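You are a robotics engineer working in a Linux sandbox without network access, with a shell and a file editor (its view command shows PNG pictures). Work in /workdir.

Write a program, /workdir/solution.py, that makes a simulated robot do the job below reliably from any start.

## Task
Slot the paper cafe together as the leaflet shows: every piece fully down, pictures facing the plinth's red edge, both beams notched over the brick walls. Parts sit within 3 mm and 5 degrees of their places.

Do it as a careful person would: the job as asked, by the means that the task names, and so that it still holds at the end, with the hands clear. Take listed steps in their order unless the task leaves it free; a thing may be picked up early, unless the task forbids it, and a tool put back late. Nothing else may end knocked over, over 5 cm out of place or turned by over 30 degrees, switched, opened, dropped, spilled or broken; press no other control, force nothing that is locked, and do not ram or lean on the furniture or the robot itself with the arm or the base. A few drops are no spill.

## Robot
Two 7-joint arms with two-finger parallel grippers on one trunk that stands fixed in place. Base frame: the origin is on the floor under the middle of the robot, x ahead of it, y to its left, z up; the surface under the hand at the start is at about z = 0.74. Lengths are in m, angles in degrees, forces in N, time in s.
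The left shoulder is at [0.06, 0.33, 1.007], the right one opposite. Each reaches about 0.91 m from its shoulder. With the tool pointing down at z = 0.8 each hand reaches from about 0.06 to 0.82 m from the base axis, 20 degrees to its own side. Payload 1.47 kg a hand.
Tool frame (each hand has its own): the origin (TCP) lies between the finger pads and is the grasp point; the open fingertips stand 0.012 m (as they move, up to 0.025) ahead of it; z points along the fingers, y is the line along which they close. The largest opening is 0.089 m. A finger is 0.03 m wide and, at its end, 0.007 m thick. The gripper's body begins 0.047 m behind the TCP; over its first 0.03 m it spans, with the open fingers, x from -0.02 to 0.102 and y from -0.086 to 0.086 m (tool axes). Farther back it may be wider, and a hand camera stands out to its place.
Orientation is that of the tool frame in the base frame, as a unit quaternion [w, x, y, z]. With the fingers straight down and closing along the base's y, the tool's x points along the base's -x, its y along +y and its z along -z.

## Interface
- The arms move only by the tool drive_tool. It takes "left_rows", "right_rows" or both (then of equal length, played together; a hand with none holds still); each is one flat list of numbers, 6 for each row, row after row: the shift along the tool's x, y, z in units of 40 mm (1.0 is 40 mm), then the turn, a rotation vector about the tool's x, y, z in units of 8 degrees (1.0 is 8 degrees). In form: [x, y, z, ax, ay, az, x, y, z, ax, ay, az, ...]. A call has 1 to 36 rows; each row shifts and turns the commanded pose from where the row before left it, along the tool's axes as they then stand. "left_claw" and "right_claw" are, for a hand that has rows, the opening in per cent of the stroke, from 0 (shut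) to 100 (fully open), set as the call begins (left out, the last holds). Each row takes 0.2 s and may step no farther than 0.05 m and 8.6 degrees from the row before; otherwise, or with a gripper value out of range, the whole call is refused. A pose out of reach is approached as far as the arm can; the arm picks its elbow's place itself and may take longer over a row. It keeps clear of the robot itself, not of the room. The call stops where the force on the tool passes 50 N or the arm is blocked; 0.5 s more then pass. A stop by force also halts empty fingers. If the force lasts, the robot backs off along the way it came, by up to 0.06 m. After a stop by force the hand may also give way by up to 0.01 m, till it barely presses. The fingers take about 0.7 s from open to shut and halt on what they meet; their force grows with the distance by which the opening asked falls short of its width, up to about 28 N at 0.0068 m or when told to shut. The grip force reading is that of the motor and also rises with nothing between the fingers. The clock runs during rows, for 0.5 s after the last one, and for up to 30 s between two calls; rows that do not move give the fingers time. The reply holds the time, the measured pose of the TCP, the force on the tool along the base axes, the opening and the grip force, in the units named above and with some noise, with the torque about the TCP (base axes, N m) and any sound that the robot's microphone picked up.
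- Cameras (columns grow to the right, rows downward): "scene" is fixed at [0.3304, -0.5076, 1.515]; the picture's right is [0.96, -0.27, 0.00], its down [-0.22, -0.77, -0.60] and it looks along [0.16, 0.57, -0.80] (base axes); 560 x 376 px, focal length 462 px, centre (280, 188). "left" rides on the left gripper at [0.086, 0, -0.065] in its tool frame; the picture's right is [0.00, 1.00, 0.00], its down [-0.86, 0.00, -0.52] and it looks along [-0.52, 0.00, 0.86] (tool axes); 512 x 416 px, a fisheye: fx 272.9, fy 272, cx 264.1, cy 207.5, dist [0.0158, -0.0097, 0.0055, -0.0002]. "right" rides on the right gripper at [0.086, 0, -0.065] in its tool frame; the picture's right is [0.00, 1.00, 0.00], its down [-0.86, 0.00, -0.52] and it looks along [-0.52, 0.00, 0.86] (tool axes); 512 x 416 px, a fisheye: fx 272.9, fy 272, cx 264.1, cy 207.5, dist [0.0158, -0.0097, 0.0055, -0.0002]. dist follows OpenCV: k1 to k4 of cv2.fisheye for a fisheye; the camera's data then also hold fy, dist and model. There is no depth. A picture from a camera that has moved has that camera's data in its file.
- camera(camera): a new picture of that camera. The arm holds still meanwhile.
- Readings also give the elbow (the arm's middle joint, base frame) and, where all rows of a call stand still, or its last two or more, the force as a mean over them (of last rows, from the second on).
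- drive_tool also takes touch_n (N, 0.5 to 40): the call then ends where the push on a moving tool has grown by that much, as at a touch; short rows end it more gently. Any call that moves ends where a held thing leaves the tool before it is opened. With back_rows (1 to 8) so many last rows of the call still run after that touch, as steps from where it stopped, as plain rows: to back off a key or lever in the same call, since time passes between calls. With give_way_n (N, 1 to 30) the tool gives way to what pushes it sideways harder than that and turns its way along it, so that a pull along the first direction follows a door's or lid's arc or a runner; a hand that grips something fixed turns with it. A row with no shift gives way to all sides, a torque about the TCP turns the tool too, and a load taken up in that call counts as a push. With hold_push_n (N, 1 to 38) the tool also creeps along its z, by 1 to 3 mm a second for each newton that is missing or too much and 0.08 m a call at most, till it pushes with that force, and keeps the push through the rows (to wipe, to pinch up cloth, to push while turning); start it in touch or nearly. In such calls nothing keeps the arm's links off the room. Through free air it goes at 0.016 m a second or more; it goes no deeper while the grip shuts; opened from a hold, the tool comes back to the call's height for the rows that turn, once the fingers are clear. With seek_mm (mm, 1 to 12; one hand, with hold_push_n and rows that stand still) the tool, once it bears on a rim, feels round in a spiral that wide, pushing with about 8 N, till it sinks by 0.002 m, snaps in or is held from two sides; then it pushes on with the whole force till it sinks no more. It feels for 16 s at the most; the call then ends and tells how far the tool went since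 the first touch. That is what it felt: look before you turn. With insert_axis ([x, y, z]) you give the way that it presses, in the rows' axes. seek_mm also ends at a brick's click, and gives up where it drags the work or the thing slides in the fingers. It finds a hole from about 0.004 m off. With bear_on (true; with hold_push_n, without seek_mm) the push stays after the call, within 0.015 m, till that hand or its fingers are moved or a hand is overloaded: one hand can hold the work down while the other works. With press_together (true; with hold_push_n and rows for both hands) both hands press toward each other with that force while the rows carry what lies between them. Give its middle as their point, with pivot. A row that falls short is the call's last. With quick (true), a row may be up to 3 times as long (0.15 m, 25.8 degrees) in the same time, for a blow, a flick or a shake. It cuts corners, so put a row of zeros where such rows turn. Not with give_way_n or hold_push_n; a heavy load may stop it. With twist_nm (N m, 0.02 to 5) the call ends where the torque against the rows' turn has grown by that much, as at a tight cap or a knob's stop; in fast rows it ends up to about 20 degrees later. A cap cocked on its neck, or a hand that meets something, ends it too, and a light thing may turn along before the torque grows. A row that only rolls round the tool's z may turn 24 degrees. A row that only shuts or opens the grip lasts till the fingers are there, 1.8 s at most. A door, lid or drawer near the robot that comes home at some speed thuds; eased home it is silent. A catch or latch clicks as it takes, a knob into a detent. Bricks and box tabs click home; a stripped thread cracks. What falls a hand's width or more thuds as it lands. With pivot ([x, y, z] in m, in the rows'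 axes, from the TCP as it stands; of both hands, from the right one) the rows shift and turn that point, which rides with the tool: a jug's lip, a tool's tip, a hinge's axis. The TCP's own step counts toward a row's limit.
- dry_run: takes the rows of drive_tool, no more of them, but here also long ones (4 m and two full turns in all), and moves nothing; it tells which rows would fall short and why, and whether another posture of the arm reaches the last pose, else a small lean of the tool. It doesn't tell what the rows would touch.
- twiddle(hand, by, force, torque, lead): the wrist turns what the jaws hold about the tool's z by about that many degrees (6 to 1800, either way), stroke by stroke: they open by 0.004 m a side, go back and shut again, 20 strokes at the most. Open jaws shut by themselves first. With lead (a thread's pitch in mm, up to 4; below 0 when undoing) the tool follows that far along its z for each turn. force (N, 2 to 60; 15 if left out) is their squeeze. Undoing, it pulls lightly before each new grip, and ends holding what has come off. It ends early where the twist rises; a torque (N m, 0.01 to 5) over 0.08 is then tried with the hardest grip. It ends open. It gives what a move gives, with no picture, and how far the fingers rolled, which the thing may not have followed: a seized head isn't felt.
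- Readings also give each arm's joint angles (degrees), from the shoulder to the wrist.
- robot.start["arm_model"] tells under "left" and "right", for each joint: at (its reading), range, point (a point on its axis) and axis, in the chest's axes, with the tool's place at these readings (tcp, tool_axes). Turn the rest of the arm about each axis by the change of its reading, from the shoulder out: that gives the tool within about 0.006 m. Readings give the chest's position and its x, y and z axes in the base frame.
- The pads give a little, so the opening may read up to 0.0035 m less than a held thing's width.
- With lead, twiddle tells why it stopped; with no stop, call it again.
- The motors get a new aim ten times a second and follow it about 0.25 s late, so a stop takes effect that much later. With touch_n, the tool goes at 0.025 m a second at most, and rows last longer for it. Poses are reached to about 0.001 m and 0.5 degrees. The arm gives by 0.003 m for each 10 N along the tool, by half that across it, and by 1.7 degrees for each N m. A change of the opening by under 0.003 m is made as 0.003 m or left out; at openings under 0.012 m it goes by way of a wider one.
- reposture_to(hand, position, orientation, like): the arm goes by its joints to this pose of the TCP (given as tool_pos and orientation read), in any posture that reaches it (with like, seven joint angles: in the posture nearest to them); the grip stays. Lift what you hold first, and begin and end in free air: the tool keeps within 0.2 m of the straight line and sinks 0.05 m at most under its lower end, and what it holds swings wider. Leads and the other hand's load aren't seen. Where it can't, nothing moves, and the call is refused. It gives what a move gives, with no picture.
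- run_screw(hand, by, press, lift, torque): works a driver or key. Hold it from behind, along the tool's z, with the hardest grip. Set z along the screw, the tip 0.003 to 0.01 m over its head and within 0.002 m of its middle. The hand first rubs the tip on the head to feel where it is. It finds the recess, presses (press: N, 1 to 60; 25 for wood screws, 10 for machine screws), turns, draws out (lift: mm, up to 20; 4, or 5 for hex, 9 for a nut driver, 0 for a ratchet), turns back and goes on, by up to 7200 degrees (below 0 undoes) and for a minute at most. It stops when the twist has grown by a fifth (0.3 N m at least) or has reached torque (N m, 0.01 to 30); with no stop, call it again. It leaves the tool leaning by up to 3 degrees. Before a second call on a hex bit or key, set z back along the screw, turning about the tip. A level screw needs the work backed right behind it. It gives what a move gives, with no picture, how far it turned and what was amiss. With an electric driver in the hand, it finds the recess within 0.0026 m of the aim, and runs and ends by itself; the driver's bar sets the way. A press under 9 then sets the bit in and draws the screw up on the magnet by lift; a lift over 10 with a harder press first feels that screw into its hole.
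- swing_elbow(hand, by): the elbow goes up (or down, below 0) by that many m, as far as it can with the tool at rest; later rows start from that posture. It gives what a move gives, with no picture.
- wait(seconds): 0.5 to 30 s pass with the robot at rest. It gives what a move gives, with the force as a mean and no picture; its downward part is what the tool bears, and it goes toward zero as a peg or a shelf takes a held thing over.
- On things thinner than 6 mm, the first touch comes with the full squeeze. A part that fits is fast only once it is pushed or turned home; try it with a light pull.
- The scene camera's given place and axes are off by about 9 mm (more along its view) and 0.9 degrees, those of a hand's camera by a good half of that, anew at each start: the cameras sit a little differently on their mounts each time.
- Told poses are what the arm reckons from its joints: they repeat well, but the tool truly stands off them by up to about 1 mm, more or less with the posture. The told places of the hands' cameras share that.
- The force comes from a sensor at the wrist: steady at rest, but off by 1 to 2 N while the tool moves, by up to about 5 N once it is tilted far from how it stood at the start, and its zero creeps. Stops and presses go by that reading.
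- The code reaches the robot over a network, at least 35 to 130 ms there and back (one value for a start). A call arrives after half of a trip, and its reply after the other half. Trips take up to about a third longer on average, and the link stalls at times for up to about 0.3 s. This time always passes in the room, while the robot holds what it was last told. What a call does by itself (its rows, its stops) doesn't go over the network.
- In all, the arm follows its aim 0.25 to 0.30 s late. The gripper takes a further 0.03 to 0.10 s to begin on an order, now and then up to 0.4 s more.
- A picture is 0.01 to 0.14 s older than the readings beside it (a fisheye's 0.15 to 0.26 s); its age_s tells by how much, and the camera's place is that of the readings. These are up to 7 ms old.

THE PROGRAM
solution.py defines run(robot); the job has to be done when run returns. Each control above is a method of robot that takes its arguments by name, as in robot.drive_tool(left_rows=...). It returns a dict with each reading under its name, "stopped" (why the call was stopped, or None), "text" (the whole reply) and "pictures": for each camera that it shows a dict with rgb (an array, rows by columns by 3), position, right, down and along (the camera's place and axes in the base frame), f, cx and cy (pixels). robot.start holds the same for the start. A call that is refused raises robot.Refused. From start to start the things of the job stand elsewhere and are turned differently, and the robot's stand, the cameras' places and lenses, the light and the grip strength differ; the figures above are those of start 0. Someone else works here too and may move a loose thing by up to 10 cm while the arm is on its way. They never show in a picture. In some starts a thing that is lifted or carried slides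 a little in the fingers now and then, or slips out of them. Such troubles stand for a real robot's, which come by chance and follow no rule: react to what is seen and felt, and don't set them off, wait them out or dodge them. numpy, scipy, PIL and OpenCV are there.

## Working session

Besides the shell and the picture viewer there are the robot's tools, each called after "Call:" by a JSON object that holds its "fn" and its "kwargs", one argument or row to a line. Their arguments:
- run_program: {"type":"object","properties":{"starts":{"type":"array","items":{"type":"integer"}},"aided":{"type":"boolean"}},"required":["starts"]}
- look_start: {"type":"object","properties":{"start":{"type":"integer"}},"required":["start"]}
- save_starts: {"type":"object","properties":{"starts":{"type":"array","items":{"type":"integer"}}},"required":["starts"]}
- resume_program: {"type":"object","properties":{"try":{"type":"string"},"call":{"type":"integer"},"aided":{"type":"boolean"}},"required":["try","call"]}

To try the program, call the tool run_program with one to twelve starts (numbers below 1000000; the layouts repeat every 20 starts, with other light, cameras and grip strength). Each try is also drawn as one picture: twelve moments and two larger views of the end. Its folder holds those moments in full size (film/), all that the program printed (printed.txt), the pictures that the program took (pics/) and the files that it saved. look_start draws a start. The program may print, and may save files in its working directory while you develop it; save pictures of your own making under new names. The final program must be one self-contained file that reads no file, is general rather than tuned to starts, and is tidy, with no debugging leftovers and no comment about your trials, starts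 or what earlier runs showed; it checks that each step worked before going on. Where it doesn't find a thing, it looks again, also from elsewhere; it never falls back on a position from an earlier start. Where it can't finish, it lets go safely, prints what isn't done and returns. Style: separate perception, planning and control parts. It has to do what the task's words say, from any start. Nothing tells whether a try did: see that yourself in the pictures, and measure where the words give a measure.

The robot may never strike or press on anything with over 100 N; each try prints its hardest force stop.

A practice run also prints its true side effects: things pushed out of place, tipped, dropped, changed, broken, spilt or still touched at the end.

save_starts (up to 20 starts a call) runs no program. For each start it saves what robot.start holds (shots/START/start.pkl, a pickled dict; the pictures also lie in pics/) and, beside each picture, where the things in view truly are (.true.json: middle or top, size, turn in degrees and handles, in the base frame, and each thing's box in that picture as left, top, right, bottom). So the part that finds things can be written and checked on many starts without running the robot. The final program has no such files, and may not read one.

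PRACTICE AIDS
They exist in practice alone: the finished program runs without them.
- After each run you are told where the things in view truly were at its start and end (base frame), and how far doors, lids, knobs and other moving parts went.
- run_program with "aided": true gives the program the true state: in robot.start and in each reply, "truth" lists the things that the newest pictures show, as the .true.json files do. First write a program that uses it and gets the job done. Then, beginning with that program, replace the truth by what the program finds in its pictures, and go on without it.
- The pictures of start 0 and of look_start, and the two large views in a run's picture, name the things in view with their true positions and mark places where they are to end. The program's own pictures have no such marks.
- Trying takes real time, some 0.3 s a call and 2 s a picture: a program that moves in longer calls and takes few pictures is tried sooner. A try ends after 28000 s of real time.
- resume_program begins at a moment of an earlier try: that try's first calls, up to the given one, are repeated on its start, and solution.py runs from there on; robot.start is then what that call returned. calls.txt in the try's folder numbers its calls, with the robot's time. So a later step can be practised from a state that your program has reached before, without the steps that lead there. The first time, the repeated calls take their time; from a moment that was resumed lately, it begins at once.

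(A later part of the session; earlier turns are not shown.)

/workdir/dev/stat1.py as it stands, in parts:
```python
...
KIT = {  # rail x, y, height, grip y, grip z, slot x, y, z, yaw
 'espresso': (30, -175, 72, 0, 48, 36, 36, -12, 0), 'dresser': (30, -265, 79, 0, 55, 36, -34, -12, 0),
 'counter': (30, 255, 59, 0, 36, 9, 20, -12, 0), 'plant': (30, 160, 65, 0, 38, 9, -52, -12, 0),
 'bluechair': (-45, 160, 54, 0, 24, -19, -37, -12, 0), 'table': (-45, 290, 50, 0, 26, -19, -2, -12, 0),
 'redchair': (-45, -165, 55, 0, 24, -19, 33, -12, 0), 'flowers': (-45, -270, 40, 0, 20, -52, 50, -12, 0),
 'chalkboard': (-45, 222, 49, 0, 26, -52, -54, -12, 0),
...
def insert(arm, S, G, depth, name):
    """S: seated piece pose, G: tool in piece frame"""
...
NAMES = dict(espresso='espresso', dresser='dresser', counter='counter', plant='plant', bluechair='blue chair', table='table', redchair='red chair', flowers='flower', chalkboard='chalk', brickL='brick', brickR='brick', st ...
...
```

Call:
{"fn": "run_program", "kwargs": {
  "starts": [1,2,3,12],
  "aided": true
}}

```text
start 1: the program ran to its end; ended at 506 s after 332 calls; force stops 0; side effects: none; picture: runs/010_start1/film.png
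truly, at the start (base frame, m): espresso machine cutout middle [0.6, -0.265, 0.787], turned -90.0 degrees; dresser cutout middle [0.6, -0.355, 0.79], turned -90.0 degrees; counter cutout middle [0.6, 0.165, 0.781], turned -90.0 degrees; pot plant cutout middle [0.6, 0.07, 0.783], turned -90.0 degrees; red chair cutout middle [0.525, -0.255, 0.778], turned -90.0 degrees; round table cutout middle [0.525, 0.2, 0.776], turned -90.0 degrees; blue chair cutout middle [0.525, 0.07, 0.778], turned -90.0 degrees; flower box cutout middle [0.525, -0.36, 0.771], turned -90.0 degrees; chalkboard cutout middle [0.525, 0.132, 0.775], turned -90.0 degrees; striped wall cutout middle [0.697, -0.09, 0.807], turned -90.0 degrees; brick wall cutout middle [0.69, 0.132, 0.807], turned -90.0 degrees; brick wall cutout middle [0.69, -0.312, 0.807], turned -90.0 degrees; bunting beam cutout middle [0.46, 0.132, 0.764], turned -90.0 degrees; awning beam cutout middle [0.46, -0.312, 0.77], turned -90.0 degrees; chequered plinth middle [0.57, -0.09, 0.759], turned -90.0 degrees; blue project board middle [0.575, -0.09, 0.751], turned -90.0 degrees
truly, at the end (base frame, m): espresso machine cutout middle [0.606, -0.053, 0.792], turned -90.0 degrees; dresser cutout middle [0.606, -0.123, 0.795], turned -90.0 degrees; counter cutout middle [0.579, -0.069, 0.785], turned -90.0 degrees; pot plant cutout middle [0.58, -0.141, 0.788], turned -90.0 degrees; red chair cutout middle [0.508, -0.156, 0.768], turned -89.0 degrees; round table cutout middle [0.551, -0.091, 0.78], turned -90.0 degrees; blue chair cutout middle [0.525, 0.07, 0.778], turned -90.0 degrees; flower box cutout middle [0.519, -0.039, 0.776], turned -90.0 degrees; chalkboard cutout middle [0.502, -0.108, 0.768], turned 175.0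 degrees; striped wall cutout middle [0.634, -0.09, 0.811], turned -90.0 degrees; brick wall cutout middle [0.57, -0.01, 0.811], turned 0.0 degrees; brick wall cutout middle [0.57, -0.171, 0.811], turned 180.0 degrees; bunting beam cutout middle [0.61, -0.089, 0.865], turned -90.0 degrees; awning beam cutout middle [0.53, -0.089, 0.871], turned -90.0 degrees; chequered plinth middle [0.57, -0.089, 0.759], turned -90.0 degrees; blue project board middle [0.575, -0.09, 0.751], turned -90.0 degrees
bluechair LOST None {'name': 'blue chair cutout', 'centre': [0.525, 0.07, 0.778], 'size': [0.024, 0.003, 0.054], 'yaw': -90.0, 'tilt': 0, 'foot_top_z': [0.751, 0.805]}
bluechair LOST None {'name': 'blue chair cutout', 'centre': [0.525, 0.07, 0.778], 'size': [0.024, 0.003, 0.054], 'yaw': -90.0, 'tilt': 0, 'foot_top_z': [0.751, 0.805]}
bluechair LOST None {'name': 'blue chair cutout', 'centre': [0.525, 0.07, 0.778], 'size': [0.024, 0.003, 0.054], 'yaw': -90.0, 'tilt': 0, 'foot_top_z': [0.751, 0.805]}
table SLID [ 1.3  -0.59 -7.2 ] 1 -90.0 [0.77, 0.82]
  !! 112 159.8 stopped in row 5 (right hand): the held thing left the tool; the commanded pose is now the measured one [550.8 -57.6 895.3]
redchair LOST stopped in row 5 (right hand): the held thing left the tool; the commanded pose is now the measured one {'name': 'red chair cutout', 'centre': [0.509, -0.156, 0.768], 'size': [0.025, 0.003, 0.055], 'yaw': -89.0, 'tilt': 90, 'foot_top_z': [0.767, 0.77]}
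redchair MOVED [-16.  99. -10.   0.   0.   1.] 90 plinth [0. 0. 0. 0. 0. 0.]
flowers SLID [ 0.5  0.5 -2.9] 1 -90.0 [0.774, 0.814]
flowers pokes [0.37 0.13 9.4 ] [0.3 0.3 9.5] [0.33 0.33 9.7 ] [0.33 0.13 9.4 ] [-0.1 -0.1  8.4] [ 0.1 -0.   0.9] 6 F [-0.2, 0.1, 0.6] call 132
chalkboard SLID [ 1.16 -1.27  0.3 ] 1 -90.0 [0.779, 0.828]
chalkboard pokes [ 0.62  0.67 14.6 ] [ 0.08 -0.92 14.5 ] [-0.28  0.17 14.6 ] [ 0.71 -0.   14.4 ] [-0.31  0.1  14.5 ] [-0.69  0.   14.5 ] 11 F [0.2, 0.0, 0.3] call 166
brickR pokes [-0.12  0.1   9.7 ] [ 0.28 -0.2   8.  ] [ 0.24 -0.34  3.2 ] [-0.22  0.24  7.9 ] [-0.22  0.52  3.2 ] [ 0.32 -0.2   8.5 ] 19 F [-0.3, 0.2, -0.2] call 222
bunting pokes [-0.3   0.41 15.8 ] [0.31 0.7  4.7 ] [-0.24 -0.36 15.9 ] [ 0.87 -0.38  4.4 ] [-1.04 -0.64 16.3 ] [ 0.21 -0.62  4.4 ] 22 F [-0.6, 0.7, 0.3] call 280
awning pokes [ 0.5 -0.1 15.9] [ 0.92 -0.25  5.4 ] [ 1.02  0.22 17.  ] [1.12 1.08 5.2 ] [-0.57 -0.33 16.  ] [-0.2   0.08  5.4 ] 22 F [0.5, 0.6, 0.4] call 324

start 2: the program ran to its end; ended at 345 s after 223 calls; force stops 0; side effects: none; picture: runs/010_start2/film.png
truly, at the start (base frame, m): espresso machine cutout middle [0.45, -0.165, 0.787], turned -90.0 degrees; dresser cutout middle [0.45, -0.255, 0.79], turned -90.0 degrees; counter cutout middle [0.45, 0.265, 0.781], turned -90.0 degrees; pot plant cutout middle [0.45, 0.17, 0.783], turned -90.0 degrees; red chair cutout middle [0.375, -0.155, 0.778], turned -90.0 degrees; round table cutout middle [0.375, 0.3, 0.776], turned -90.0 degrees; blue chair cutout middle [0.375, 0.17, 0.778], turned -90.0 degrees; flower box cutout middle [0.375, -0.26, 0.771], turned -90.0 degrees; chalkboard cutout middle [0.375, 0.232, 0.775], turned -90.0 degrees; striped wall cutout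 middle [0.547, 0.01, 0.807], turned -90.0 degrees; brick wall cutout middle [0.54, 0.232, 0.807], turned -90.0 degrees; brick wall cutout middle [0.54, -0.212, 0.807], turned -90.0 degrees; bunting beam cutout middle [0.31, 0.232, 0.764], turned -90.0 degrees; awning beam cutout middle [0.31, -0.212, 0.77], turned -90.0 degrees; chequered plinth middle [0.42, 0.01, 0.759], turned -90.0 degrees; blue project board middle [0.425, 0.01, 0.751], turned -90.0 degrees
truly, at the end (base frame, m): espresso machine cutout middle [0.458, 0.047, 0.792], turned -90.0 degrees; dresser cutout middle [0.458, -0.023, 0.795], turned -90.0 degrees; counter cutout middle [0.43, 0.031, 0.785], turned -90.0 degrees; pot plant cutout middle [0.43, -0.041, 0.788], turned -90.0 degrees; red chair cutout middle [0.402, 0.043, 0.783], turned -90.0 degrees; round table cutout middle [0.402, 0.009, 0.78], turned -90.0 degrees; blue chair cutout middle [0.402, -0.026, 0.783], turned -90.0 degrees; flower box cutout middle [0.351, -0.261, 0.759], turned -79.0 degrees; chalkboard cutout middle [0.369, -0.043, 0.78], turned -90.0 degrees; striped wall cutout middle [0.487, 0.011, 0.811], turned -90.0 degrees; brick wall cutout middle [0.421, 0.091, 0.811], turned 0.0 degrees; brick wall cutout middle [0.421, -0.069, 0.811], turned 180.0 degrees; bunting beam cutout middle [0.461, 0.011, 0.86], turned -90.0 degrees; awning beam cutout middle [0.381, 0.011, 0.866], turned -90.0 degrees; chequered plinth middle [0.421, 0.011, 0.759], turned -90.0 degrees; blue project board middle [0.425, 0.01, 0.751], turned -90.0 degrees
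espresso pokes [-0.11 -0.3   9.8 ] [ 0.31  0.6  11.4 ] [-0.19 -0.2   9.2 ] [-0.11  0.2   0.6 ] 4 F [0.5, 0.0, 0.6] call 18
  !! 113 169.1 stopped in row 1 (right hand): the held thing left the tool; the commanded pose is now the measured one [ 375.1 -259.9  817. ]
flowers LOST stopped in row 1 (right hand): the held thing left the tool; the commanded pose is now the measured one {'name': 'flower box cutout', 'centre': [0.375, -0.257, 0.771], 'size': [0.039, 0.003, 0.04], 'yaw': -90.0, 'tilt': 0, 'foot_top_z': [0.751, 0.791]}
flowers MOVED [0. 3. 0. 0. 0. 0.] 0 plinth [0. 0. 0. 0. 0. 0.]
  !! 120 179.6 stopped in row 2 (right hand): the held thing left the tool; the commanded pose is now the measured one [ 375.1 -256.9  892.5]
flowers LOST stopped in row 2 (right hand): the held thing left the tool; the commanded pose is now the measured one {'name': 'flower box cutout', 'centre': [0.352, -0.261, 0.759], 'size': [0.039, 0.003, 0.04], 'yaw': -77.0, 'tilt': 107, 'foot_top_z': [0.75, 0.767]}
flowers MOVED [-23.  -4. -12.   0.   0.  13.] 107 plinth [0. 0. 0. 0. 0. 0.]
  !! 159 246.2 stopped in row 3 (right hand): the held thing left the tool; the commanded pose is now the measured one [ 539.8 -211.5  997.2]
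brickR LOST stopped in row 3 (right hand): the held thing left the tool; the commanded pose is now the measured one {'name': 'brick wall cutout', 'centre': [0.541, -0.212, 0.807], 'size': [0.12, 0.003, 0.112], 'yaw': -90.0, 'tilt': 1, 'foot_top_z': [0.751, 0.863]}

start 3: the program ran to its end; ended at 342 s after 230 calls; force stops 0; side effects: none; picture: runs/010_start3/film.png
truly, at the start (base frame, m): espresso machine cutout middle [0.45, -0.265, 0.787], turned -90.0 degrees; dresser cutout middle [0.45, -0.355, 0.79], turned -90.0 degrees; counter cutout middle [0.45, 0.165, 0.781], turned -90.0 degrees; pot plant cutout middle [0.45, 0.07, 0.783], turned -90.0 degrees; red chair cutout middle [0.375, -0.255, 0.778], turned -90.0 degrees; round table cutout middle [0.375, 0.2, 0.776], turned -90.0 degrees; blue chair cutout middle [0.375, 0.07, 0.778], turned -90.0 degrees; flower box cutout middle [0.375, -0.36, 0.771], turned -90.0 degrees; chalkboard cutout middle [0.375, 0.132, 0.775], turned -90.0 degrees; striped wall cutout middle [0.547, -0.09, 0.807], turned -90.0 degrees; brick wall cutout middle [0.54, 0.132, 0.807], turned -90.0 degrees; brick wall cutout middle [0.54, -0.312, 0.807], turned -90.0 degrees; bunting beam cutout middle [0.31, 0.132, 0.764], turned -90.0 degrees; awning beam cutout middle [0.31, -0.312, 0.77], turned -90.0 degrees; chequered plinth middle [0.42, -0.09, 0.759], turned -90.0 degrees; blue project board middle [0.425, -0.09, 0.751], turned -90.0 degrees
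truly, at the end (base frame, m): espresso machine cutout middle [0.456, -0.054, 0.792], turned -90.0 degrees; dresser cutout middle [0.456, -0.124, 0.795], turned -90.0 degrees; counter cutout middle [0.429, -0.07, 0.785], turned -90.0 degrees; pot plant cutout middle [0.43, -0.142, 0.788], turned -90.0 degrees; red chair cutout middle [0.401, -0.058, 0.783], turned -90.0 degrees; round table cutout middle [0.401, -0.092, 0.78], turned -90.0 degrees; blue chair cutout middle [0.411, 0.057, 0.752], turned -106.0 degrees; flower box cutout middle [0.368, -0.04, 0.776], turned -90.0 degrees; chalkboard cutout middle [0.404, 0.131, 0.758], turned -93.0 degrees; striped wall cutout middle [0.484, -0.09, 0.811], turned -90.0 degrees; brick wall cutout middle [0.42, -0.01, 0.811], turned 0.0 degrees; brick wall cutout middle [0.42, -0.17, 0.811], turned -180.0 degrees; bunting beam cutout middle [0.46, -0.09, 0.86], turned -90.0 degrees; awning beam cutout middle [0.38, -0.09, 0.866], turned -90.0 degrees; chequered plinth middle [0.42, -0.09, 0.759], turned -90.0 degrees; blue project board middle [0.424, -0.09, 0.751], turned -90.0 degrees
dresser SLID [-0.31 -0.01  0.7 ] 1 -90.0 [0.778, 0.858]
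  !! 67 98.2 stopped in row 2 (right hand): the held thing left the tool; the commanded pose is now the measured one [375.3  69.9 896.4]
bluechair LOST stopped in row 2 (right hand): the held thing left the tool; the commanded pose is now the measured one {'name': 'blue chair cutout', 'centre': [0.412, 0.057, 0.752], 'size': [0.024, 0.003, 0.054], 'yaw': -106.0, 'tilt': 90, 'foot_top_z': [0.751, 0.754]}
bluechair MOVED [ 37. -13. -26.   0.   0. -16.] 90 plinth [0. 0. 0. 0. 0. 0.]
  !! 121 180.9 stopped in row 2 (left hand): the held thing left the tool; the commanded pose is now the measured one [373.9 132.1 898.6]
chalkboard LOST stopped in row 2 (left hand): the held thing left the tool; the commanded pose is now the measured one {'name': 'chalkboard cutout', 'centre': [0.404, 0.131, 0.758], 'size': [0.031, 0.003, 0.049], 'yaw': -93.0, 'tilt': 103, 'foot_top_z': [0.751, 0.766]}
chalkboard MOVED [ 30.  -1. -17.   0.   0.  -3.] 103 plinth [0. 0. 0. 0. 0. 0.]
brickL SLID [-0.88  1.1  -4.4 ] 0 0.0 [0.773, 0.885]
striped SLID [ -0.1   0.4 -14.8] 0 -90.0 [0.763, 0.874]
bunting pokes [ 0.21 -0.41 16.2 ] [0.79 1.08 7.2 ] [ 0.69 -0.5  16.6 ] [0.56 0.36 7.1 ] [-0.32 -0.21 15.9 ] [-0.01  0.58  4.8 ] 22 F [-0.9, 0.4, 4.6] call 208

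start 12: the program ran to its end; ended at 356 s after 252 calls; force stops 1, the hardest at 62 N; side effects: none; picture: runs/010_start12/film.png
truly, at the start (base frame, m): espresso machine cutout middle [0.6, -0.265, 0.787], turned -90.0 degrees; dresser cutout middle [0.6, -0.355, 0.79], turned -90.0 degrees; counter cutout middle [0.6, 0.165, 0.781], turned -90.0 degrees; pot plant cutout middle [0.6, 0.07, 0.783], turned -90.0 degrees; red chair cutout middle [0.525, -0.255, 0.778], turned -90.0 degrees; round table cutout middle [0.525, 0.2, 0.776], turned -90.0 degrees; blue chair cutout middle [0.525, 0.07, 0.778], turned -90.0 degrees; flower box cutout middle [0.525, -0.36, 0.771], turned -90.0 degrees; chalkboard cutout middle [0.525, 0.132, 0.775], turned -90.0 degrees; striped wall cutout middle [0.697, -0.09, 0.807], turned -90.0 degrees; brick wall cutout middle [0.69, 0.132, 0.807], turned -90.0 degrees; brick wall cutout middle [0.69, -0.312, 0.807], turned -90.0 degrees; bunting beam cutout middle [0.46, 0.132, 0.764], turned -90.0 degrees; awning beam cutout middle [0.46, -0.312, 0.77], turned -90.0 degrees; chequered plinth middle [0.57, -0.09, 0.759], turned -90.0 degrees; blue project board middle [0.575, -0.09, 0.751], turned -90.0 degrees
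truly, at the end (base frame, m): espresso machine cutout middle [0.605, -0.054, 0.792], turned -90.0 degrees; dresser cutout middle [0.607, -0.124, 0.795], turned -90.0 degrees; counter cutout middle [0.578, -0.07, 0.785], turned -90.0 degrees; pot plant cutout middle [0.578, -0.142, 0.788], turned -90.0 degrees; red chair cutout middle [0.55, -0.057, 0.783], turned -90.0 degrees; round table cutout middle [0.55, -0.092, 0.78], turned -90.0 degrees; blue chair cutout middle [0.525, 0.07, 0.778], turned -90.0 degrees; flower box cutout middle [0.517, -0.04, 0.776], turned -90.0 degrees; chalkboard cutout middle [0.517, -0.144, 0.78], turned -90.0 degrees; striped wall cutout middle [0.635, -0.09, 0.811], turned -90.0 degrees; brick wall cutout middle [0.569, -0.01, 0.811], turned 0.0 degrees; brick wall cutout middle [0.569, -0.17, 0.811], turned -180.0 degrees; bunting beam cutout middle [0.609, -0.09, 0.86], turned -90.0 degrees; awning beam cutout middle [0.529, -0.09, 0.866], turned -90.0 degrees; chequered plinth middle [0.569, -0.09, 0.759], turned -90.0 degrees; blue project board middle [0.575, -0.09, 0.751], turned -90.0 degrees
counter pokes [ 0.  -0.1  7.9] [ 0.2 -0.1  1.7] [-0.17 -0.1   8.  ] [ 0.23 -0.1   1.6 ] [-0.37 -0.    7.8 ] [-0.17 -0.3   1.6 ] 19 F [-0.2, 0.1, 0.5] call 70
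bluechair LOST None {'name': 'blue chair cutout', 'centre': [0.525, 0.07, 0.778], 'size': [0.024, 0.003, 0.054], 'yaw': -90.0, 'tilt': 0, 'foot_top_z': [0.751, 0.805]}
bluechair LOST None {'name': 'blue chair cutout', 'centre': [0.525, 0.07, 0.778], 'size': [0.024, 0.003, 0.054], 'yaw': -90.0, 'tilt': 0, 'foot_top_z': [0.751, 0.805]}
bluechair LOST None {'name': 'blue chair cutout', 'centre': [0.525, 0.07, 0.778], 'size': [0.024, 0.003, 0.054], 'yaw': -90.0, 'tilt': 0, 'foot_top_z': [0.751, 0.805]}
table SLID [-0.12  0.3  -1.6 ] 0 -90.0 [0.775, 0.825]
  !! 132 177.4 stopped in row 6 (right hand): the force on the tool passed its limit at 62 N (the readings are from after the stop) (hand on the other arm); the commanded pose is now the measured one [ 487.3   24.  1031.5]
brickR SLID [-0.91  0.07  0.4 ] 1 -180.0 [0.778, 0.89]
awning SLID [-0.14  0.21 -4.7 ] 0 -90.0 [0.872, 0.91]
```

```bash
cd /workdir; cat > dev/t5.py <<'E'
import sys,pickle
sys.path.insert(0,'dev')
from stat1 import *
L=pickle.load(open(sys.argv[1],'rb'))
only=sys.argv[2:] 
for i,(tag,hand,r) in enumerate(L):
    name,ph=(tag.split()+[''])[:2] if tag else ('','')
    if not name or (only and name not in only): continue
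    if ph not in('shut','carry','lost') and not (only and ph=='go'): continue
    p=np.array(r[hand+'_tool_pos'])
    ts=[t for t in r['truth'] if NAMES[name] in t['name']]
    if not ts: continue
    t=min(ts,key=lambda t:np.linalg.norm(t['centre']-p))
    h=KIT[name][2]; gz=KIT[name][4]
    print(i,tag,hand,r['t'],p*1000,'off',(np.array(t['centre'])-p)*1000+[0,0,gz+25-h/2],t['tilt'],t['yaw'],'gap',r[hand+'_finger_gap'],r[hand+'_grasp_force'],r[hand+'_force'],(r['stopped'] or '')[:60], [k for k in r if 'sound' in k or 'hear' in k])
E
python dev/t5.py runs/010_start1/log.pkl bluechair table redchair flowers chalkboard| cut -c1-230; python dev/t5.py runs/010_start2/log.pkl flowers brickR | cut -c1-230;  python dev/t5.py runs/010_start3/log.pkl bluechair chalkboard brickL striped| cut -c1-230
```

```text
58 bluechair go left 92.8 [ 577.6 -139.8  940.1] off [ -52.6  209.8 -140.1] 0 -90.0 gap 0.0109 0.1 [-0.1, 0.1, 0.3]  []
59 bluechair go right 95.4 [ 424.7 -118.3  989.2] off [ 100.3  188.3 -189.2] 0 -90.0 gap 0.0109 0.1 [0.0, 0.2, -0.2]  []
60 bluechair go right 96.3 [ 425.4 -117.4  988. ] off [  99.6  187.4 -188. ] 0 -90.0 gap 0.0109 0.1 [-0.2, 0.1, -0.4]  []
61 bluechair go right 97.2 [ 425.4 -117.4  988.2] off [  99.6  187.4 -188.2] 0 -90.0 gap 0.0109 0.0 [-0.1, 0.2, -0.4]  []
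62 bluechair shut right 98.7 [ 425.4 -117.4  988.1] off [  99.6  187.4 -188.1] 0 -90.0 gap 0.0 19.6 [-0.2, 0.2, -0.4]  []
63 bluechair carry right 99.5 [ 425.4 -117.4  988.1] off [  99.6  187.4 -188.1] 0 -90.0 gap 0.0 19.1 [0.0, 0.2, -0.3]  []
64 bluechair carry right 100.4 [ 425.4 -117.4  988.1] off [  99.6  187.4 -188.1] 0 -90.0 gap 0.0 19.6 [-0.1, 0.2, -0.3]  []
65 bluechair carry right 101.3 [ 425.4 -117.4  988.1] off [  99.6  187.4 -188.1] 0 -90.0 gap 0.0 19.8 [-0.1, 0.1, -0.4]  []
66 bluechair carry right 102.2 [ 425.4 -117.4  988.1] off [  99.6  187.4 -188.1] 0 -90.0 gap 0.0 19.5 [-0.1, 0.2, -0.4]  []
67 bluechair lost right 103.0 [ 425.4 -117.3 1007.4] off [  99.6  187.3 -207.4] 0 -90.0 gap 0.0 19.1 [0.1, 0.2, 0.0]  []
68 bluechair go right 103.9 [ 425.6 -117.2 1007.7] off [  99.4  187.2 -207.7] 0 -90.0 gap 0.0109 0.1 [-0.1, 0.5, 0.1]  []
69 bluechair go right 104.8 [ 425.5 -117.2 1007.6] off [  99.5  187.2 -207.6] 0 -90.0 gap 0.0109 0.1 [-0.2, 0.3, -0.1]  []
70 bluechair go right 105.6 [ 426.5 -116.5 1006.7] off [  98.5  186.5 -206.7] 0 -90.0 gap 0.0109 0.1 [-0.1, 0.3, -0.1]  []
71 bluechair shut right 107.1 [ 426.5 -116.5 1006.8] off [  98.5  186.5 -206.8] 0 -90.0 gap 0.0 19.6 [-0.2, 0.1, -0.1]  []
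72 bluechair carry right 108.0 [ 426.5 -116.5 1006.8] off [  98.5  186.5 -206.8] 0 -90.0 gap 0.0 19.6 [-0.3, 0.2, -0.2]  []
73 bluechair carry right 108.8 [ 426.5 -116.5 1006.8] off [  98.5  186.5 -206.8] 0 -90.0 gap 0.0 19.5 [-0.3, 0.2, -0.1]  []
74 bluechair carry right 109.7 [ 426.5 -116.5 1006.8] off [  98.5  186.5 -206.8] 0 -90.0 gap 0.0 19.4 [-0.2, 0.1, -0.1]  []
75 bluechair carry right 110.6 [ 426.5 -116.5 1006.8] off [  98.5  186.5 -206.8] 0 -90.0 gap 0.0 19.1 [-0.2, 0.2, -0.2]  []
76 bluechair lost right 111.4 [ 426.5 -116.5 1006.8] off [  98.5  186.5 -206.8] 0 -90.0 gap 0.0 19.9 [-0.3, 0.2, -0.1]  []
77 bluechair go right 112.3 [ 426.5 -116.5 1006.8] off [  98.5  186.5 -206.8] 0 -90.0 gap 0.0109 0.0 [-0.2, 0.2, -0.2]  []
78 bluechair go right 113.2 [ 426.5 -116.5 1006.8] off [  98.5  186.5 -206.8] 0 -90.0 gap 0.0109 0.1 [-0.2, 0.1, -0.1]  []
79 bluechair go right 114.1 [ 426.5 -116.5 1006.8] off [  98.5  186.5 -206.8] 0 -90.0 gap 0.0109 0.1 [-0.1, 0.1, -0.1]  []
80 bluechair shut right 115.6 [ 426.5 -116.5 1006.8] off [  98.5  186.5 -206.8] 0 -90.0 gap 0.0 19.8 [-0.2, 0.0, 0.0]  []
81 bluechair carry right 116.4 [ 426.5 -116.5 1006.8] off [  98.5  186.5 -206.8] 0 -90.0 gap 0.0 19.3 [-0.3, 0.0, -0.1]  []
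82 bluechair carry right 117.3 [ 426.4 -116.5 1006.8] off [  98.6  186.5 -206.8] 0 -90.0 gap 0.0 19.1 [-0.2, 0.1, -0.1]  []
83 bluechair carry right 118.2 [ 426.4 -116.6 1006.8] off [  98.6  186.6 -206.8] 0 -90.0 gap 0.0 19.2 [-0.2, 0.1, -0.1]  []
84 bluechair carry right 119.1 [ 426.5 -116.5 1006.8] off [  98.5  186.5 -206.8] 0 -90.0 gap 0.0 19.7 [-0.2, 0.2, -0.1]  []
85 bluechair lost right 120.0 [ 426.5 -116.5 1006.8] off [  98.5  186.5 -206.8] 0 -90.0 gap 0.0 19.4 [-0.3, 0.0, -0.1]  []
86 bluechair lost right 120.8 [ 425.9 -117.1  987.3] off [  99.1  187.1 -187.3] 0 -90.0 gap 0.0 19.3 [-0.1, 0.4, 0.3]  []
87 table go right 121.7 [ 425.9 -116.8 1007.6] off [  99.1  316.8 -205.6] 0 -90.0 gap 0.0 19.8 [0.0, 0.1, -0.2]  []
88 table go left 125.0 [524.6 201.7 836.3] off [  0.4  -1.7 -34.3] 0 -90.0 gap 0.0109 0.1 [0.0, -0.1, 0.2]  []
89 table go left 126.7 [525.3 199.8 835.2] off [ -0.3   0.2 -33.2] 0 -90.0 gap 0.0109 0.1 [0.1, -0.2, 0.4]  []
90 table go left 128.8 [525.4 200.5 802.8] off [-0.4 -0.5 -0.8] 0 -90.0 gap 0.0109 0.1 [0.1, -0.3, 0.2]  []
91 table shut left 130.2 [525.1 200.6 802.8] off [-0.1 -0.6 -0.8] 0 -90.0 gap 0.0027 20.7 [-1.5, 0.0, 0.4]  []
92 table carry left 131.4 [524.8 199.7 822.5] off [ 0.2 -0.7 -0.5] 0 -90.0 gap 0.0027 21.0 [-0.1, 0.1, 0.0]  []
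93 table carry left 132.5 [524.5 200.8 897.9] off [ 0.5 -0.8 -0.9] 0 -90.0 gap 0.0027 20.8 [0.0, 0.0, -0.4]  []
94 table carry left 135.1 [551.9 -91.5 898.3] off [ 1.1 -0.5 -2.3] 0 -90.0 gap 0.0027 20.9 [0.1, -0.6, 0.1]  []
95 table carry left 136.6 [551.7 -90.5 828.2] off [ 1.3 -0.5 -7.2] 1 -90.0 gap 0.0027 20.6 [0.2, 0.0, -0.2]  []
102 redchair go left 149.0 [ 328.9  299.1 1028.7] off [ 196.1 -554.1 -229.2] 0 -90.0 gap 0.0109 0.0 [0.5, 0.3, 0.5]  []
103 redchair go right 151.3 [ 525.6 -254.3  840.9] off [ -0.6  -0.7 -41.4] 0 -90.0 gap 0.0109 0.1 [-0.1, 0.5, 0.2]  []
104 redchair go right 152.2 [ 525.  -254.2  840.7] off [  0.   -0.8 -41.2] 0 -90.0 gap 0.0109 0.0 [-0.2, 0.4, -0.2]  []
105 redchair go right 153.4 [ 524.3 -254.8  798.8] off [ 0.7 -0.2  0.7] 0 -90.0 gap 0.0109 0.1 [-0.3, 0.3, 0.0]  []
106 redchair shut right 154.9 [ 524.3 -255.1  798.8] off [0.7 0.1 0.7] 1 -90.0 gap 0.0027 20.9 [0.0, 0.2, -0.2]  []
107 redchair carry right 156.2 [ 524.4 -254.8  819.3] off [ 0.6 -0.2  1.2] 1 -90.0 gap 0.0027 20.9 [-0.3, 0.1, -0.2]  []
108 redchair carry right 158.0 [ 525.3 -254.5  896. ] off [ 0.7 -0.5  0.5] 1 -90.0 gap 0.0027 21.0 [-0.3, 0.2, -0.2]  []
109 redchair carry right 159.8 [550.8 -57.6 895.3] off [ -41.8  -98.4 -105.8] 90 -89.0 gap 0.0 19.1 [-0.1, 0.4, -0.1] stopped in row 5 (right hand): the held thing left the tool; []
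110 redchair lost right 162.1 [ 550.6  -57.8 1017. ] off [ -41.6  -98.2 -227.5] 90 -89.0 gap 0.0 19.4 [-0.2, 0.3, -0.1]  []
111 redchair go right 164.4 [ 525.7 -255.2  840.9] off [-16.7  99.2 -51.4] 90 -89.0 gap 0.0109 0.0 [0.0, 0.4, 0.0]  []
112 redchair go right 165.8 [ 525.1 -255.7  986.9] off [ -16.1   99.7 -197.4] 90 -89.0 gap 0.0109 0.1 [-0.3, 0.2, -0.6]  []
113 flowers go right 167.7 [ 525.1 -358.9  825.8] off [ -0.1  -1.1 -29.8] 0 -90.0 gap 0.0109 0.0 [0.0, 0.2, 0.0]  []
114 flowers go right 168.6 [ 525.4 -359.4  826.5] off [ -0.4  -0.6 -30.5] 0 -90.0 gap 0.0109 0.0 [-0.2, 0.4, 0.0]  []
115 flowers go right 169.9 [ 524.3 -359.7  795.4] off [ 0.7 -0.3  0.6] 0 -90.0 gap 0.0109 0.0 [-0.1, 0.2, 0.1]  []
116 flowers shut right 171.3 [ 524.5 -359.7  795.5] off [ 0.5 -0.3  0.5] 0 -90.0 gap 0.0027 20.7 [0.0, 0.2, 0.2]  []
117 flowers carry right 172.6 [ 525.2 -360.1  815.9] off [0.8 0.1 1.1] 0 -90.0 gap 0.0027 20.9 [-0.1, 0.2, 0.1]  []
118 flowers carry right 173.7 [ 524.5 -359.3  891.6] off [0.5 0.3 0.4] 0 -90.0 gap 0.0027 20.9 [-0.8, 0.0, -0.1]  []
119 flowers carry right 176.7 [517.1 -40.3 892.7] off [ 0.9  0.3 -2.7] 1 -90.0 gap 0.0027 21.2 [0.1, 0.1, 0.0]  []
120 flowers carry right 178.5 [518.5 -38.5 821.9] off [ 0.5  0.5 -2.9] 1 -90.0 gap 0.0027 21.2 [-0.2, 0.2, 0.0]  []
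133 chalkboard go right 198.0 [ 329.9 -300.2 1028.7] off [ 195.1  432.2 -227.2] 0 -90.0 gap 0.0109 0.1 [-0.1, 0.3, -0.1]  []
134 chalkboard go left 201.0 [524.8 133.1 834.3] off [  0.2  -1.1 -32.8] 0 -90.0 gap 0.0109 0.2 [0.2, -0.1, 0.3]  []
135 chalkboard go left 202.0 [524.7 132.2 835. ] off [  0.3  -0.2 -33.5] 0 -90.0 gap 0.0109 0.1 [0.1, 0.3, 0.3]  []
136 chalkboard go left 203.3 [524.6 132.3 801.4] off [ 0.4 -0.3  0.1] 0 -90.0 gap 0.0109 0.1 [0.5, 0.0, -0.1]  []
137 chalkboard shut left 204.8 [524.7 132.7 801.5] off [ 0.3 -0.7  0. ] 0 -90.0 gap 0.0031 21.4 [0.0, 0.3, 0.0]  []
138 chalkboard carry left 206.1 [525.4 132.2 821.7] off [ 0.6 -1.2  0.8] 0 -90.0 gap 0.0031 21.1 [0.1, 0.0, -0.1]  []
139 chalkboard carry left 207.1 [524.3 132.9 898.1] off [ 0.7 -0.9  0.4] 0 -90.0 gap 0.0031 21.2 [0.0, 0.0, -0.1]  []
140 chalkboard carry left 209.3 [ 517.6 -142.2  898.5] off [ 0.4 -0.8  0. ] 0 -90.0 gap 0.0031 20.5 [-0.4, 0.2, 0.0]  []
141 chalkboard carry left 210.4 [ 518.7 -142.8  829.2] off [ 1.3 -1.2  0.3] 1 -90.0 gap 0.0031 21.3 [0.2, 0.0, 0.7]  []
105 flowers go right 163.6 [ 373.4 -259.9  826.8] off [  1.6  -0.1 -30.8] 0 -90.0 gap 0.0109 0.0 [0.5, 0.3, 0.2]  []
106 flowers go right 164.5 [ 375.6 -260.1  826. ] off [ -0.6   0.1 -30. ] 0 -90.0 gap 0.0109 0.1 [0.4, 0.3, 0.0]  []
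107 flowers go right 165.8 [ 375.1 -259.6  796. ] off [-0.1 -0.4 -0. ] 0 -90.0 gap 0.0109 0.1 [0.6, 0.3, 0.3]  []
108 flowers shut right 167.3 [ 375.2 -259.6  795.6] off [-0.2 -0.4  0.4] 0 -90.0 gap 0.0028 22.4 [0.5, 0.1, 0.0]  []
109 flowers carry right 168.6 [ 374.8 -259.8  815.7] off [  0.2   2.8 -19.7] 0 -90.0 gap 0.0 20.4 [0.0, 0.2, 0.2]  []
110 flowers carry right 169.1 [ 375.1 -259.9  817. ] off [ -0.1   2.9 -21. ] 0 -90.0 gap 0.0 20.3 [0.4, 0.2, 0.3] stopped in row 1 (right hand): the held thing left the tool; []
111 flowers lost right 171.8 [ 374.8 -259.1 1016.8] off [   0.2    2.1 -220.8] 0 -90.0 gap 0.0 20.3 [0.1, 0.1, 0.2]  []
112 flowers go right 173.5 [ 375.5 -260.4  825.9] off [ -0.5   3.4 -29.9] 0 -90.0 gap 0.0109 0.1 [0.5, 0.3, 0.1]  []
113 flowers go right 174.4 [ 374.7 -257.   826.4] off [  0.3   0.  -30.4] 0 -90.0 gap 0.0109 0.2 [0.6, 0.1, 0.1]  []
114 flowers go right 175.7 [ 374.7 -256.9  795.9] off [ 0.3 -0.1  0.1] 0 -90.0 gap 0.0109 0.0 [0.1, 0.2, 0.1]  []
115 flowers shut right 177.2 [ 374.5 -257.   796. ] off [ 0.5  0.  -0. ] 0 -90.0 gap 0.0028 22.3 [1.0, 0.2, 0.2]  []
116 flowers carry right 178.4 [ 375.  -257.6  815.7] off [ 0.  -0.4  0.3] 0 -90.0 gap 0.0028 21.9 [0.4, 0.2, 0.1]  []
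117 flowers carry right 179.6 [ 375.1 -256.9  892.5] off [ -23.1   -4.1 -108.5] 107 -77.0 gap 0.0 20.1 [0.3, 0.2, 0.1] stopped in row 2 (right hand): the held thing left the tool; []
118 flowers lost right 181.9 [ 374.6 -256.7 1016.9] off [ -22.6   -4.3 -232.9] 107 -77.0 gap 0.0 19.9 [0.2, 0.2, -0.2]  []
119 flowers go right 183.6 [ 375.5 -257.1  826.5] off [-23.5  -3.9 -42.5] 107 -77.0 gap 0.0109 0.0 [0.4, 0.2, -0.2]  []
120 flowers go right 185.1 [ 375.  -257.3  987.1] off [ -23.    -3.7 -203.1] 107 -77.0 gap 0.0109 0.1 [0.6, 0.1, 0.3]  []
150 brickR go left 237.1 [ 328.7  300.3 1028.9] off [  92.3 -209.3 -163.9] 0 0.0 gap 0.0109 0.1 [-0.1, -0.4, 0.0]  []
151 brickR go right 240.0 [ 541.2 -212.1  898.5] off [ -1.2   0.1 -37.5] 0 -90.0 gap 0.0109 0.0 [0.5, 0.6, 0.6]  []
152 brickR go right 240.9 [ 539.2 -212.1  897.9] off [  0.8   0.1 -36.9] 0 -90.0 gap 0.0109 0.2 [0.6, -0.3, 0.2]  []
153 brickR go right 242.3 [ 539.7 -211.9  860.7] off [ 0.3 -0.1  0.3] 0 -90.0 gap 0.0109 0.0 [0.4, 0.3, -0.1]  []
154 brickR shut right 243.8 [ 539.6 -211.8  860.7] off [ 0.4 -0.2  0.3] 0 -90.0 gap 0.0028 21.8 [0.1, 0.4, 0.0]  []
155 brickR carry right 245.1 [ 540.1 -212.3  880.6] off [ -0.1   0.3 -13.6] 0 -90.0 gap 0.0028 22.1 [-0.1, 0.2, -0.2]  []
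156 brickR carry right 246.2 [ 539.8 -211.5  997.2] off [   1.2   -0.5 -136.2] 1 -90.0 gap 0.0 20.0 [-0.2, 0.2, 0.8] stopped in row 3 (right hand): the held thing left the tool; []
157 brickR lost right 248.1 [ 539.9 -211.5 1017.3] off [   1.1   -0.5 -156.3] 1 -90.0 gap 0.0 20.0 [0.3, -0.2, -0.2]  []
158 brickR go right 249.6 [ 539.8 -211.9  897.9] off [  1.2  -0.1 -36.9] 1 -90.0 gap 0.0109 0.0 [0.0, 0.3, 0.2]  []
159 brickR go right 250.5 [ 541.1 -211.2  898. ] off [ -0.1  -0.8 -37. ] 1 -90.0 gap 0.0109 0.1 [0.5, -0.1, 0.1]  []
160 brickR go right 251.8 [ 540.7 -212.8  861.1] off [ 0.3  0.8 -0.1] 1 -90.0 gap 0.0109 0.2 [0.3, 0.0, 0.1]  []
161 brickR shut right 253.3 [ 540.4 -213.   861.2] off [-0.4  1.  -0.2] 1 -90.0 gap 0.0031 22.0 [-0.9, 0.1, 0.5]  []
162 brickR carry right 254.4 [ 541.4 -211.7  881.3] off [ 0.6  0.7 -0.3] 0 -90.0 gap 0.0028 21.6 [0.3, 0.0, -0.4]  []
163 brickR carry right 255.7 [ 540.7 -212.2  996.9] off [-0.7  0.2 -0.9] 0 -90.0 gap 0.0028 21.6 [0.6, 0.1, -0.3]  []
164 brickR carry right 258.6 [419.7 -68.8 996.7] off [ 1.3 -0.2  0.3] 0 -180.0 gap 0.0028 22.0 [0.1, 0.1, 0.0]  []
165 brickR carry right 259.8 [420.5 -69.  887. ] off [ 0.5  0.  -0. ] 0 180.0 gap 0.0028 22.2 [0.4, -0.1, -0.4]  []
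59 bluechair go right 92.6 [375.6  71.1 840.2] off [ -0.6  -1.1 -40.2] 0 -90.0 gap 0.0107 0.0 [-0.1, 0.2, -0.2]  []
60 bluechair go right 93.4 [376.2  69.6 839.9] off [ -1.2   0.4 -39.9] 0 -90.0 gap 0.0107 0.1 [0.1, 0.1, -0.3]  []
61 bluechair go right 94.6 [374.9  69.6 799.4] off [0.1 0.4 0.6] 0 -90.0 gap 0.0107 0.1 [0.0, -0.3, -0.3]  []
62 bluechair shut right 96.0 [374.9  69.6 799.5] off [0.1 0.4 0.5] 0 -91.0 gap 0.0032 25.4 [0.0, -0.1, -0.3]  []
63 bluechair carry right 97.1 [375.   69.6 819.7] off [0.  1.4 0.3] 0 -90.0 gap 0.0029 24.6 [-0.1, 0.0, -0.4]  []
64 bluechair carry right 98.2 [375.3  69.9 896.4] off [  36.7  -12.9 -122.4] 90 -106.0 gap 0.0 23.1 [-0.2, 0.0, 0.0] stopped in row 2 (right hand): the held thing left the tool; []
65 bluechair lost right 100.4 [ 375.3   70.2 1016.5] off [  36.7  -13.2 -242.5] 90 -106.0 gap 0.0 22.5 [0.0, -0.3, -0.4]  []
66 bluechair go right 102.0 [375.2  70.3 840.1] off [ 36.8 -13.3 -66.1] 90 -106.0 gap 0.0107 0.0 [-0.2, 0.1, -0.3]  []
67 bluechair go right 103.3 [375.7  70.  987.2] off [  36.3  -13.  -213.2] 90 -106.0 gap 0.0107 0.0 [-0.1, -0.2, -0.1]  []
112 chalkboard go right 172.6 [ 330.1 -300.1 1028.6] off [  43.9  432.1 -227.1] 0 -90.0 gap 0.0107 0.1 [-0.3, 0.4, -0.2]  []
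113 chalkboard go left 175.4 [375.7 130.1 835. ] off [ -1.7   1.9 -33.5] 0 -90.0 gap 0.0107 0.0 [0.2, -0.7, 0.4]  []
114 chalkboard go left 176.1 [374.3 132.6 834.7] off [ -0.3  -0.6 -33.2] 0 -90.0 gap 0.0107 0.1 [0.1, -0.5, 0.2]  []
115 chalkboard go left 177.3 [373.2 132.7 801.2] off [ 0.8 -0.7  0.3] 0 -90.0 gap 0.0107 0.1 [0.2, -0.5, 0.2]  []
116 chalkboard shut left 178.7 [373.6 132.8 801.2] off [ 0.4 -0.8  1.3] 1 -90.0 gap 0.0032 24.3 [1.3, -0.6, 0.3]  []
117 chalkboard carry left 179.9 [373.5 132.  821.4] off [  0.5   0.  -19.9] 0 -90.0 gap 0.0032 25.1 [0.2, -0.7, 0.4]  []
118 chalkboard carry left 180.9 [373.9 132.1 898.6] off [  30.1   -1.1 -114.1] 103 -93.0 gap 0.0 22.9 [0.1, -0.6, 0.6] stopped in row 2 (left hand): the held thing left the tool;  []
119 chalkboard lost left 183.1 [ 373.8  132.4 1017.1] off [  30.2   -1.4 -232.6] 103 -93.0 gap 0.0 22.4 [0.2, -0.4, 0.2]  []
120 chalkboard go left 184.7 [373.9 131.5 834.7] off [ 30.1  -0.5 -50.2] 103 -93.0 gap 0.0107 0.0 [0.2, -0.5, 0.2]  []
121 chalkboard go left 186.0 [373.7 131.6 986.9] off [  30.3   -0.6 -202.4] 103 -93.0 gap 0.0107 0.1 [0.2, -0.5, 0.3]  []
122 brickL go left 188.0 [540.7 132.3 899.3] off [ -1.7  -0.3 -38.3] 0 -90.0 gap 0.0107 0.1 [0.1, -0.5, 0.6]  []
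123 brickL go left 188.8 [538.6 132.7 897.3] off [  0.4  -0.7 -36.3] 0 -90.0 gap 0.0107 0.1 [0.2, -0.3, 0.1]  []
124 brickL go left 190.0 [538.8 132.1 861. ] off [ 0.2 -0.1  0. ] 0 -90.0 gap 0.0107 0.0 [0.2, -0.3, 0.3]  []
125 brickL shut left 191.3 [538.9 131.9 860.7] off [0.1 0.1 0.3] 0 -90.0 gap 0.0029 25.3 [0.4, -0.3, 0.0]  []
126 brickL carry left 192.5 [538.6 131.7 881. ] off [ 0.4  0.3 -0. ] 0 -90.0 gap 0.0029 25.0 [0.3, -0.2, 0.0]  []
127 brickL carry left 193.7 [538.2 132.1 996.5] off [-0.2  0.9 -4.5] 0 -90.0 gap 0.0029 24.7 [0.4, -0.4, -0.5]  []
128 brickL carry left 196.5 [420.5 -10.3 996.4] off [-1.5 -0.7 -4.4] 0 0.0 gap 0.0029 24.4 [0.1, -0.3, -0.2]  []
129 brickL carry left 197.7 [420.1 -10.  887.4] off [-1.1 -1.  -4.4] 0 0.0 gap 0.0029 24.8 [0.3, -0.4, 0.0]  []
151 striped go right 234.3 [547.5 -89.8 898.6] off [ -1.5  -0.2 -37.6] 0 -90.0 gap 0.0107 0.1 [-0.3, -0.1, 0.5]  []
152 striped go right 235.1 [546.  -89.4 897. ] off [  0.   -0.6 -36. ] 0 -90.0 gap 0.0107 0.1 [-0.2, 0.0, -0.5]  []
153 striped go right 236.3 [545.5 -90.  860.7] off [0.5 0.  0.3] 0 -90.0 gap 0.0107 0.1 [-0.2, 0.0, -0.3]  []
154 striped shut right 237.7 [545.8 -90.1 860.6] off [0.2 0.1 0.4] 0 -90.0 gap 0.0029 25.2 [0.0, 0.0, -0.3]  []
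155 striped carry right 238.8 [545.8 -90.2 881.3] off [  0.2   0.2 -14.3] 0 -90.0 gap 0.0029 25.0 [-0.2, 0.1, -0.7]  []
156 striped carry right 240.0 [545.7 -90.9 996.3] off [  0.3   0.9 -14.3] 0 -90.0 gap 0.0029 25.1 [0.0, -0.3, -1.0]  []
157 striped carry right 241.2 [483.8 -90.1 996.7] off [  0.2   0.1 -14.7] 0 -90.0 gap 0.0029 24.7 [0.0, 0.0, -0.4]  []
158 striped carry right 242.3 [484.2 -90.5 886.8] off [ -0.2   0.5 -14.8] 0 -90.0 gap 0.0029 25.0 [-0.6, -0.1, -0.4]  []
```

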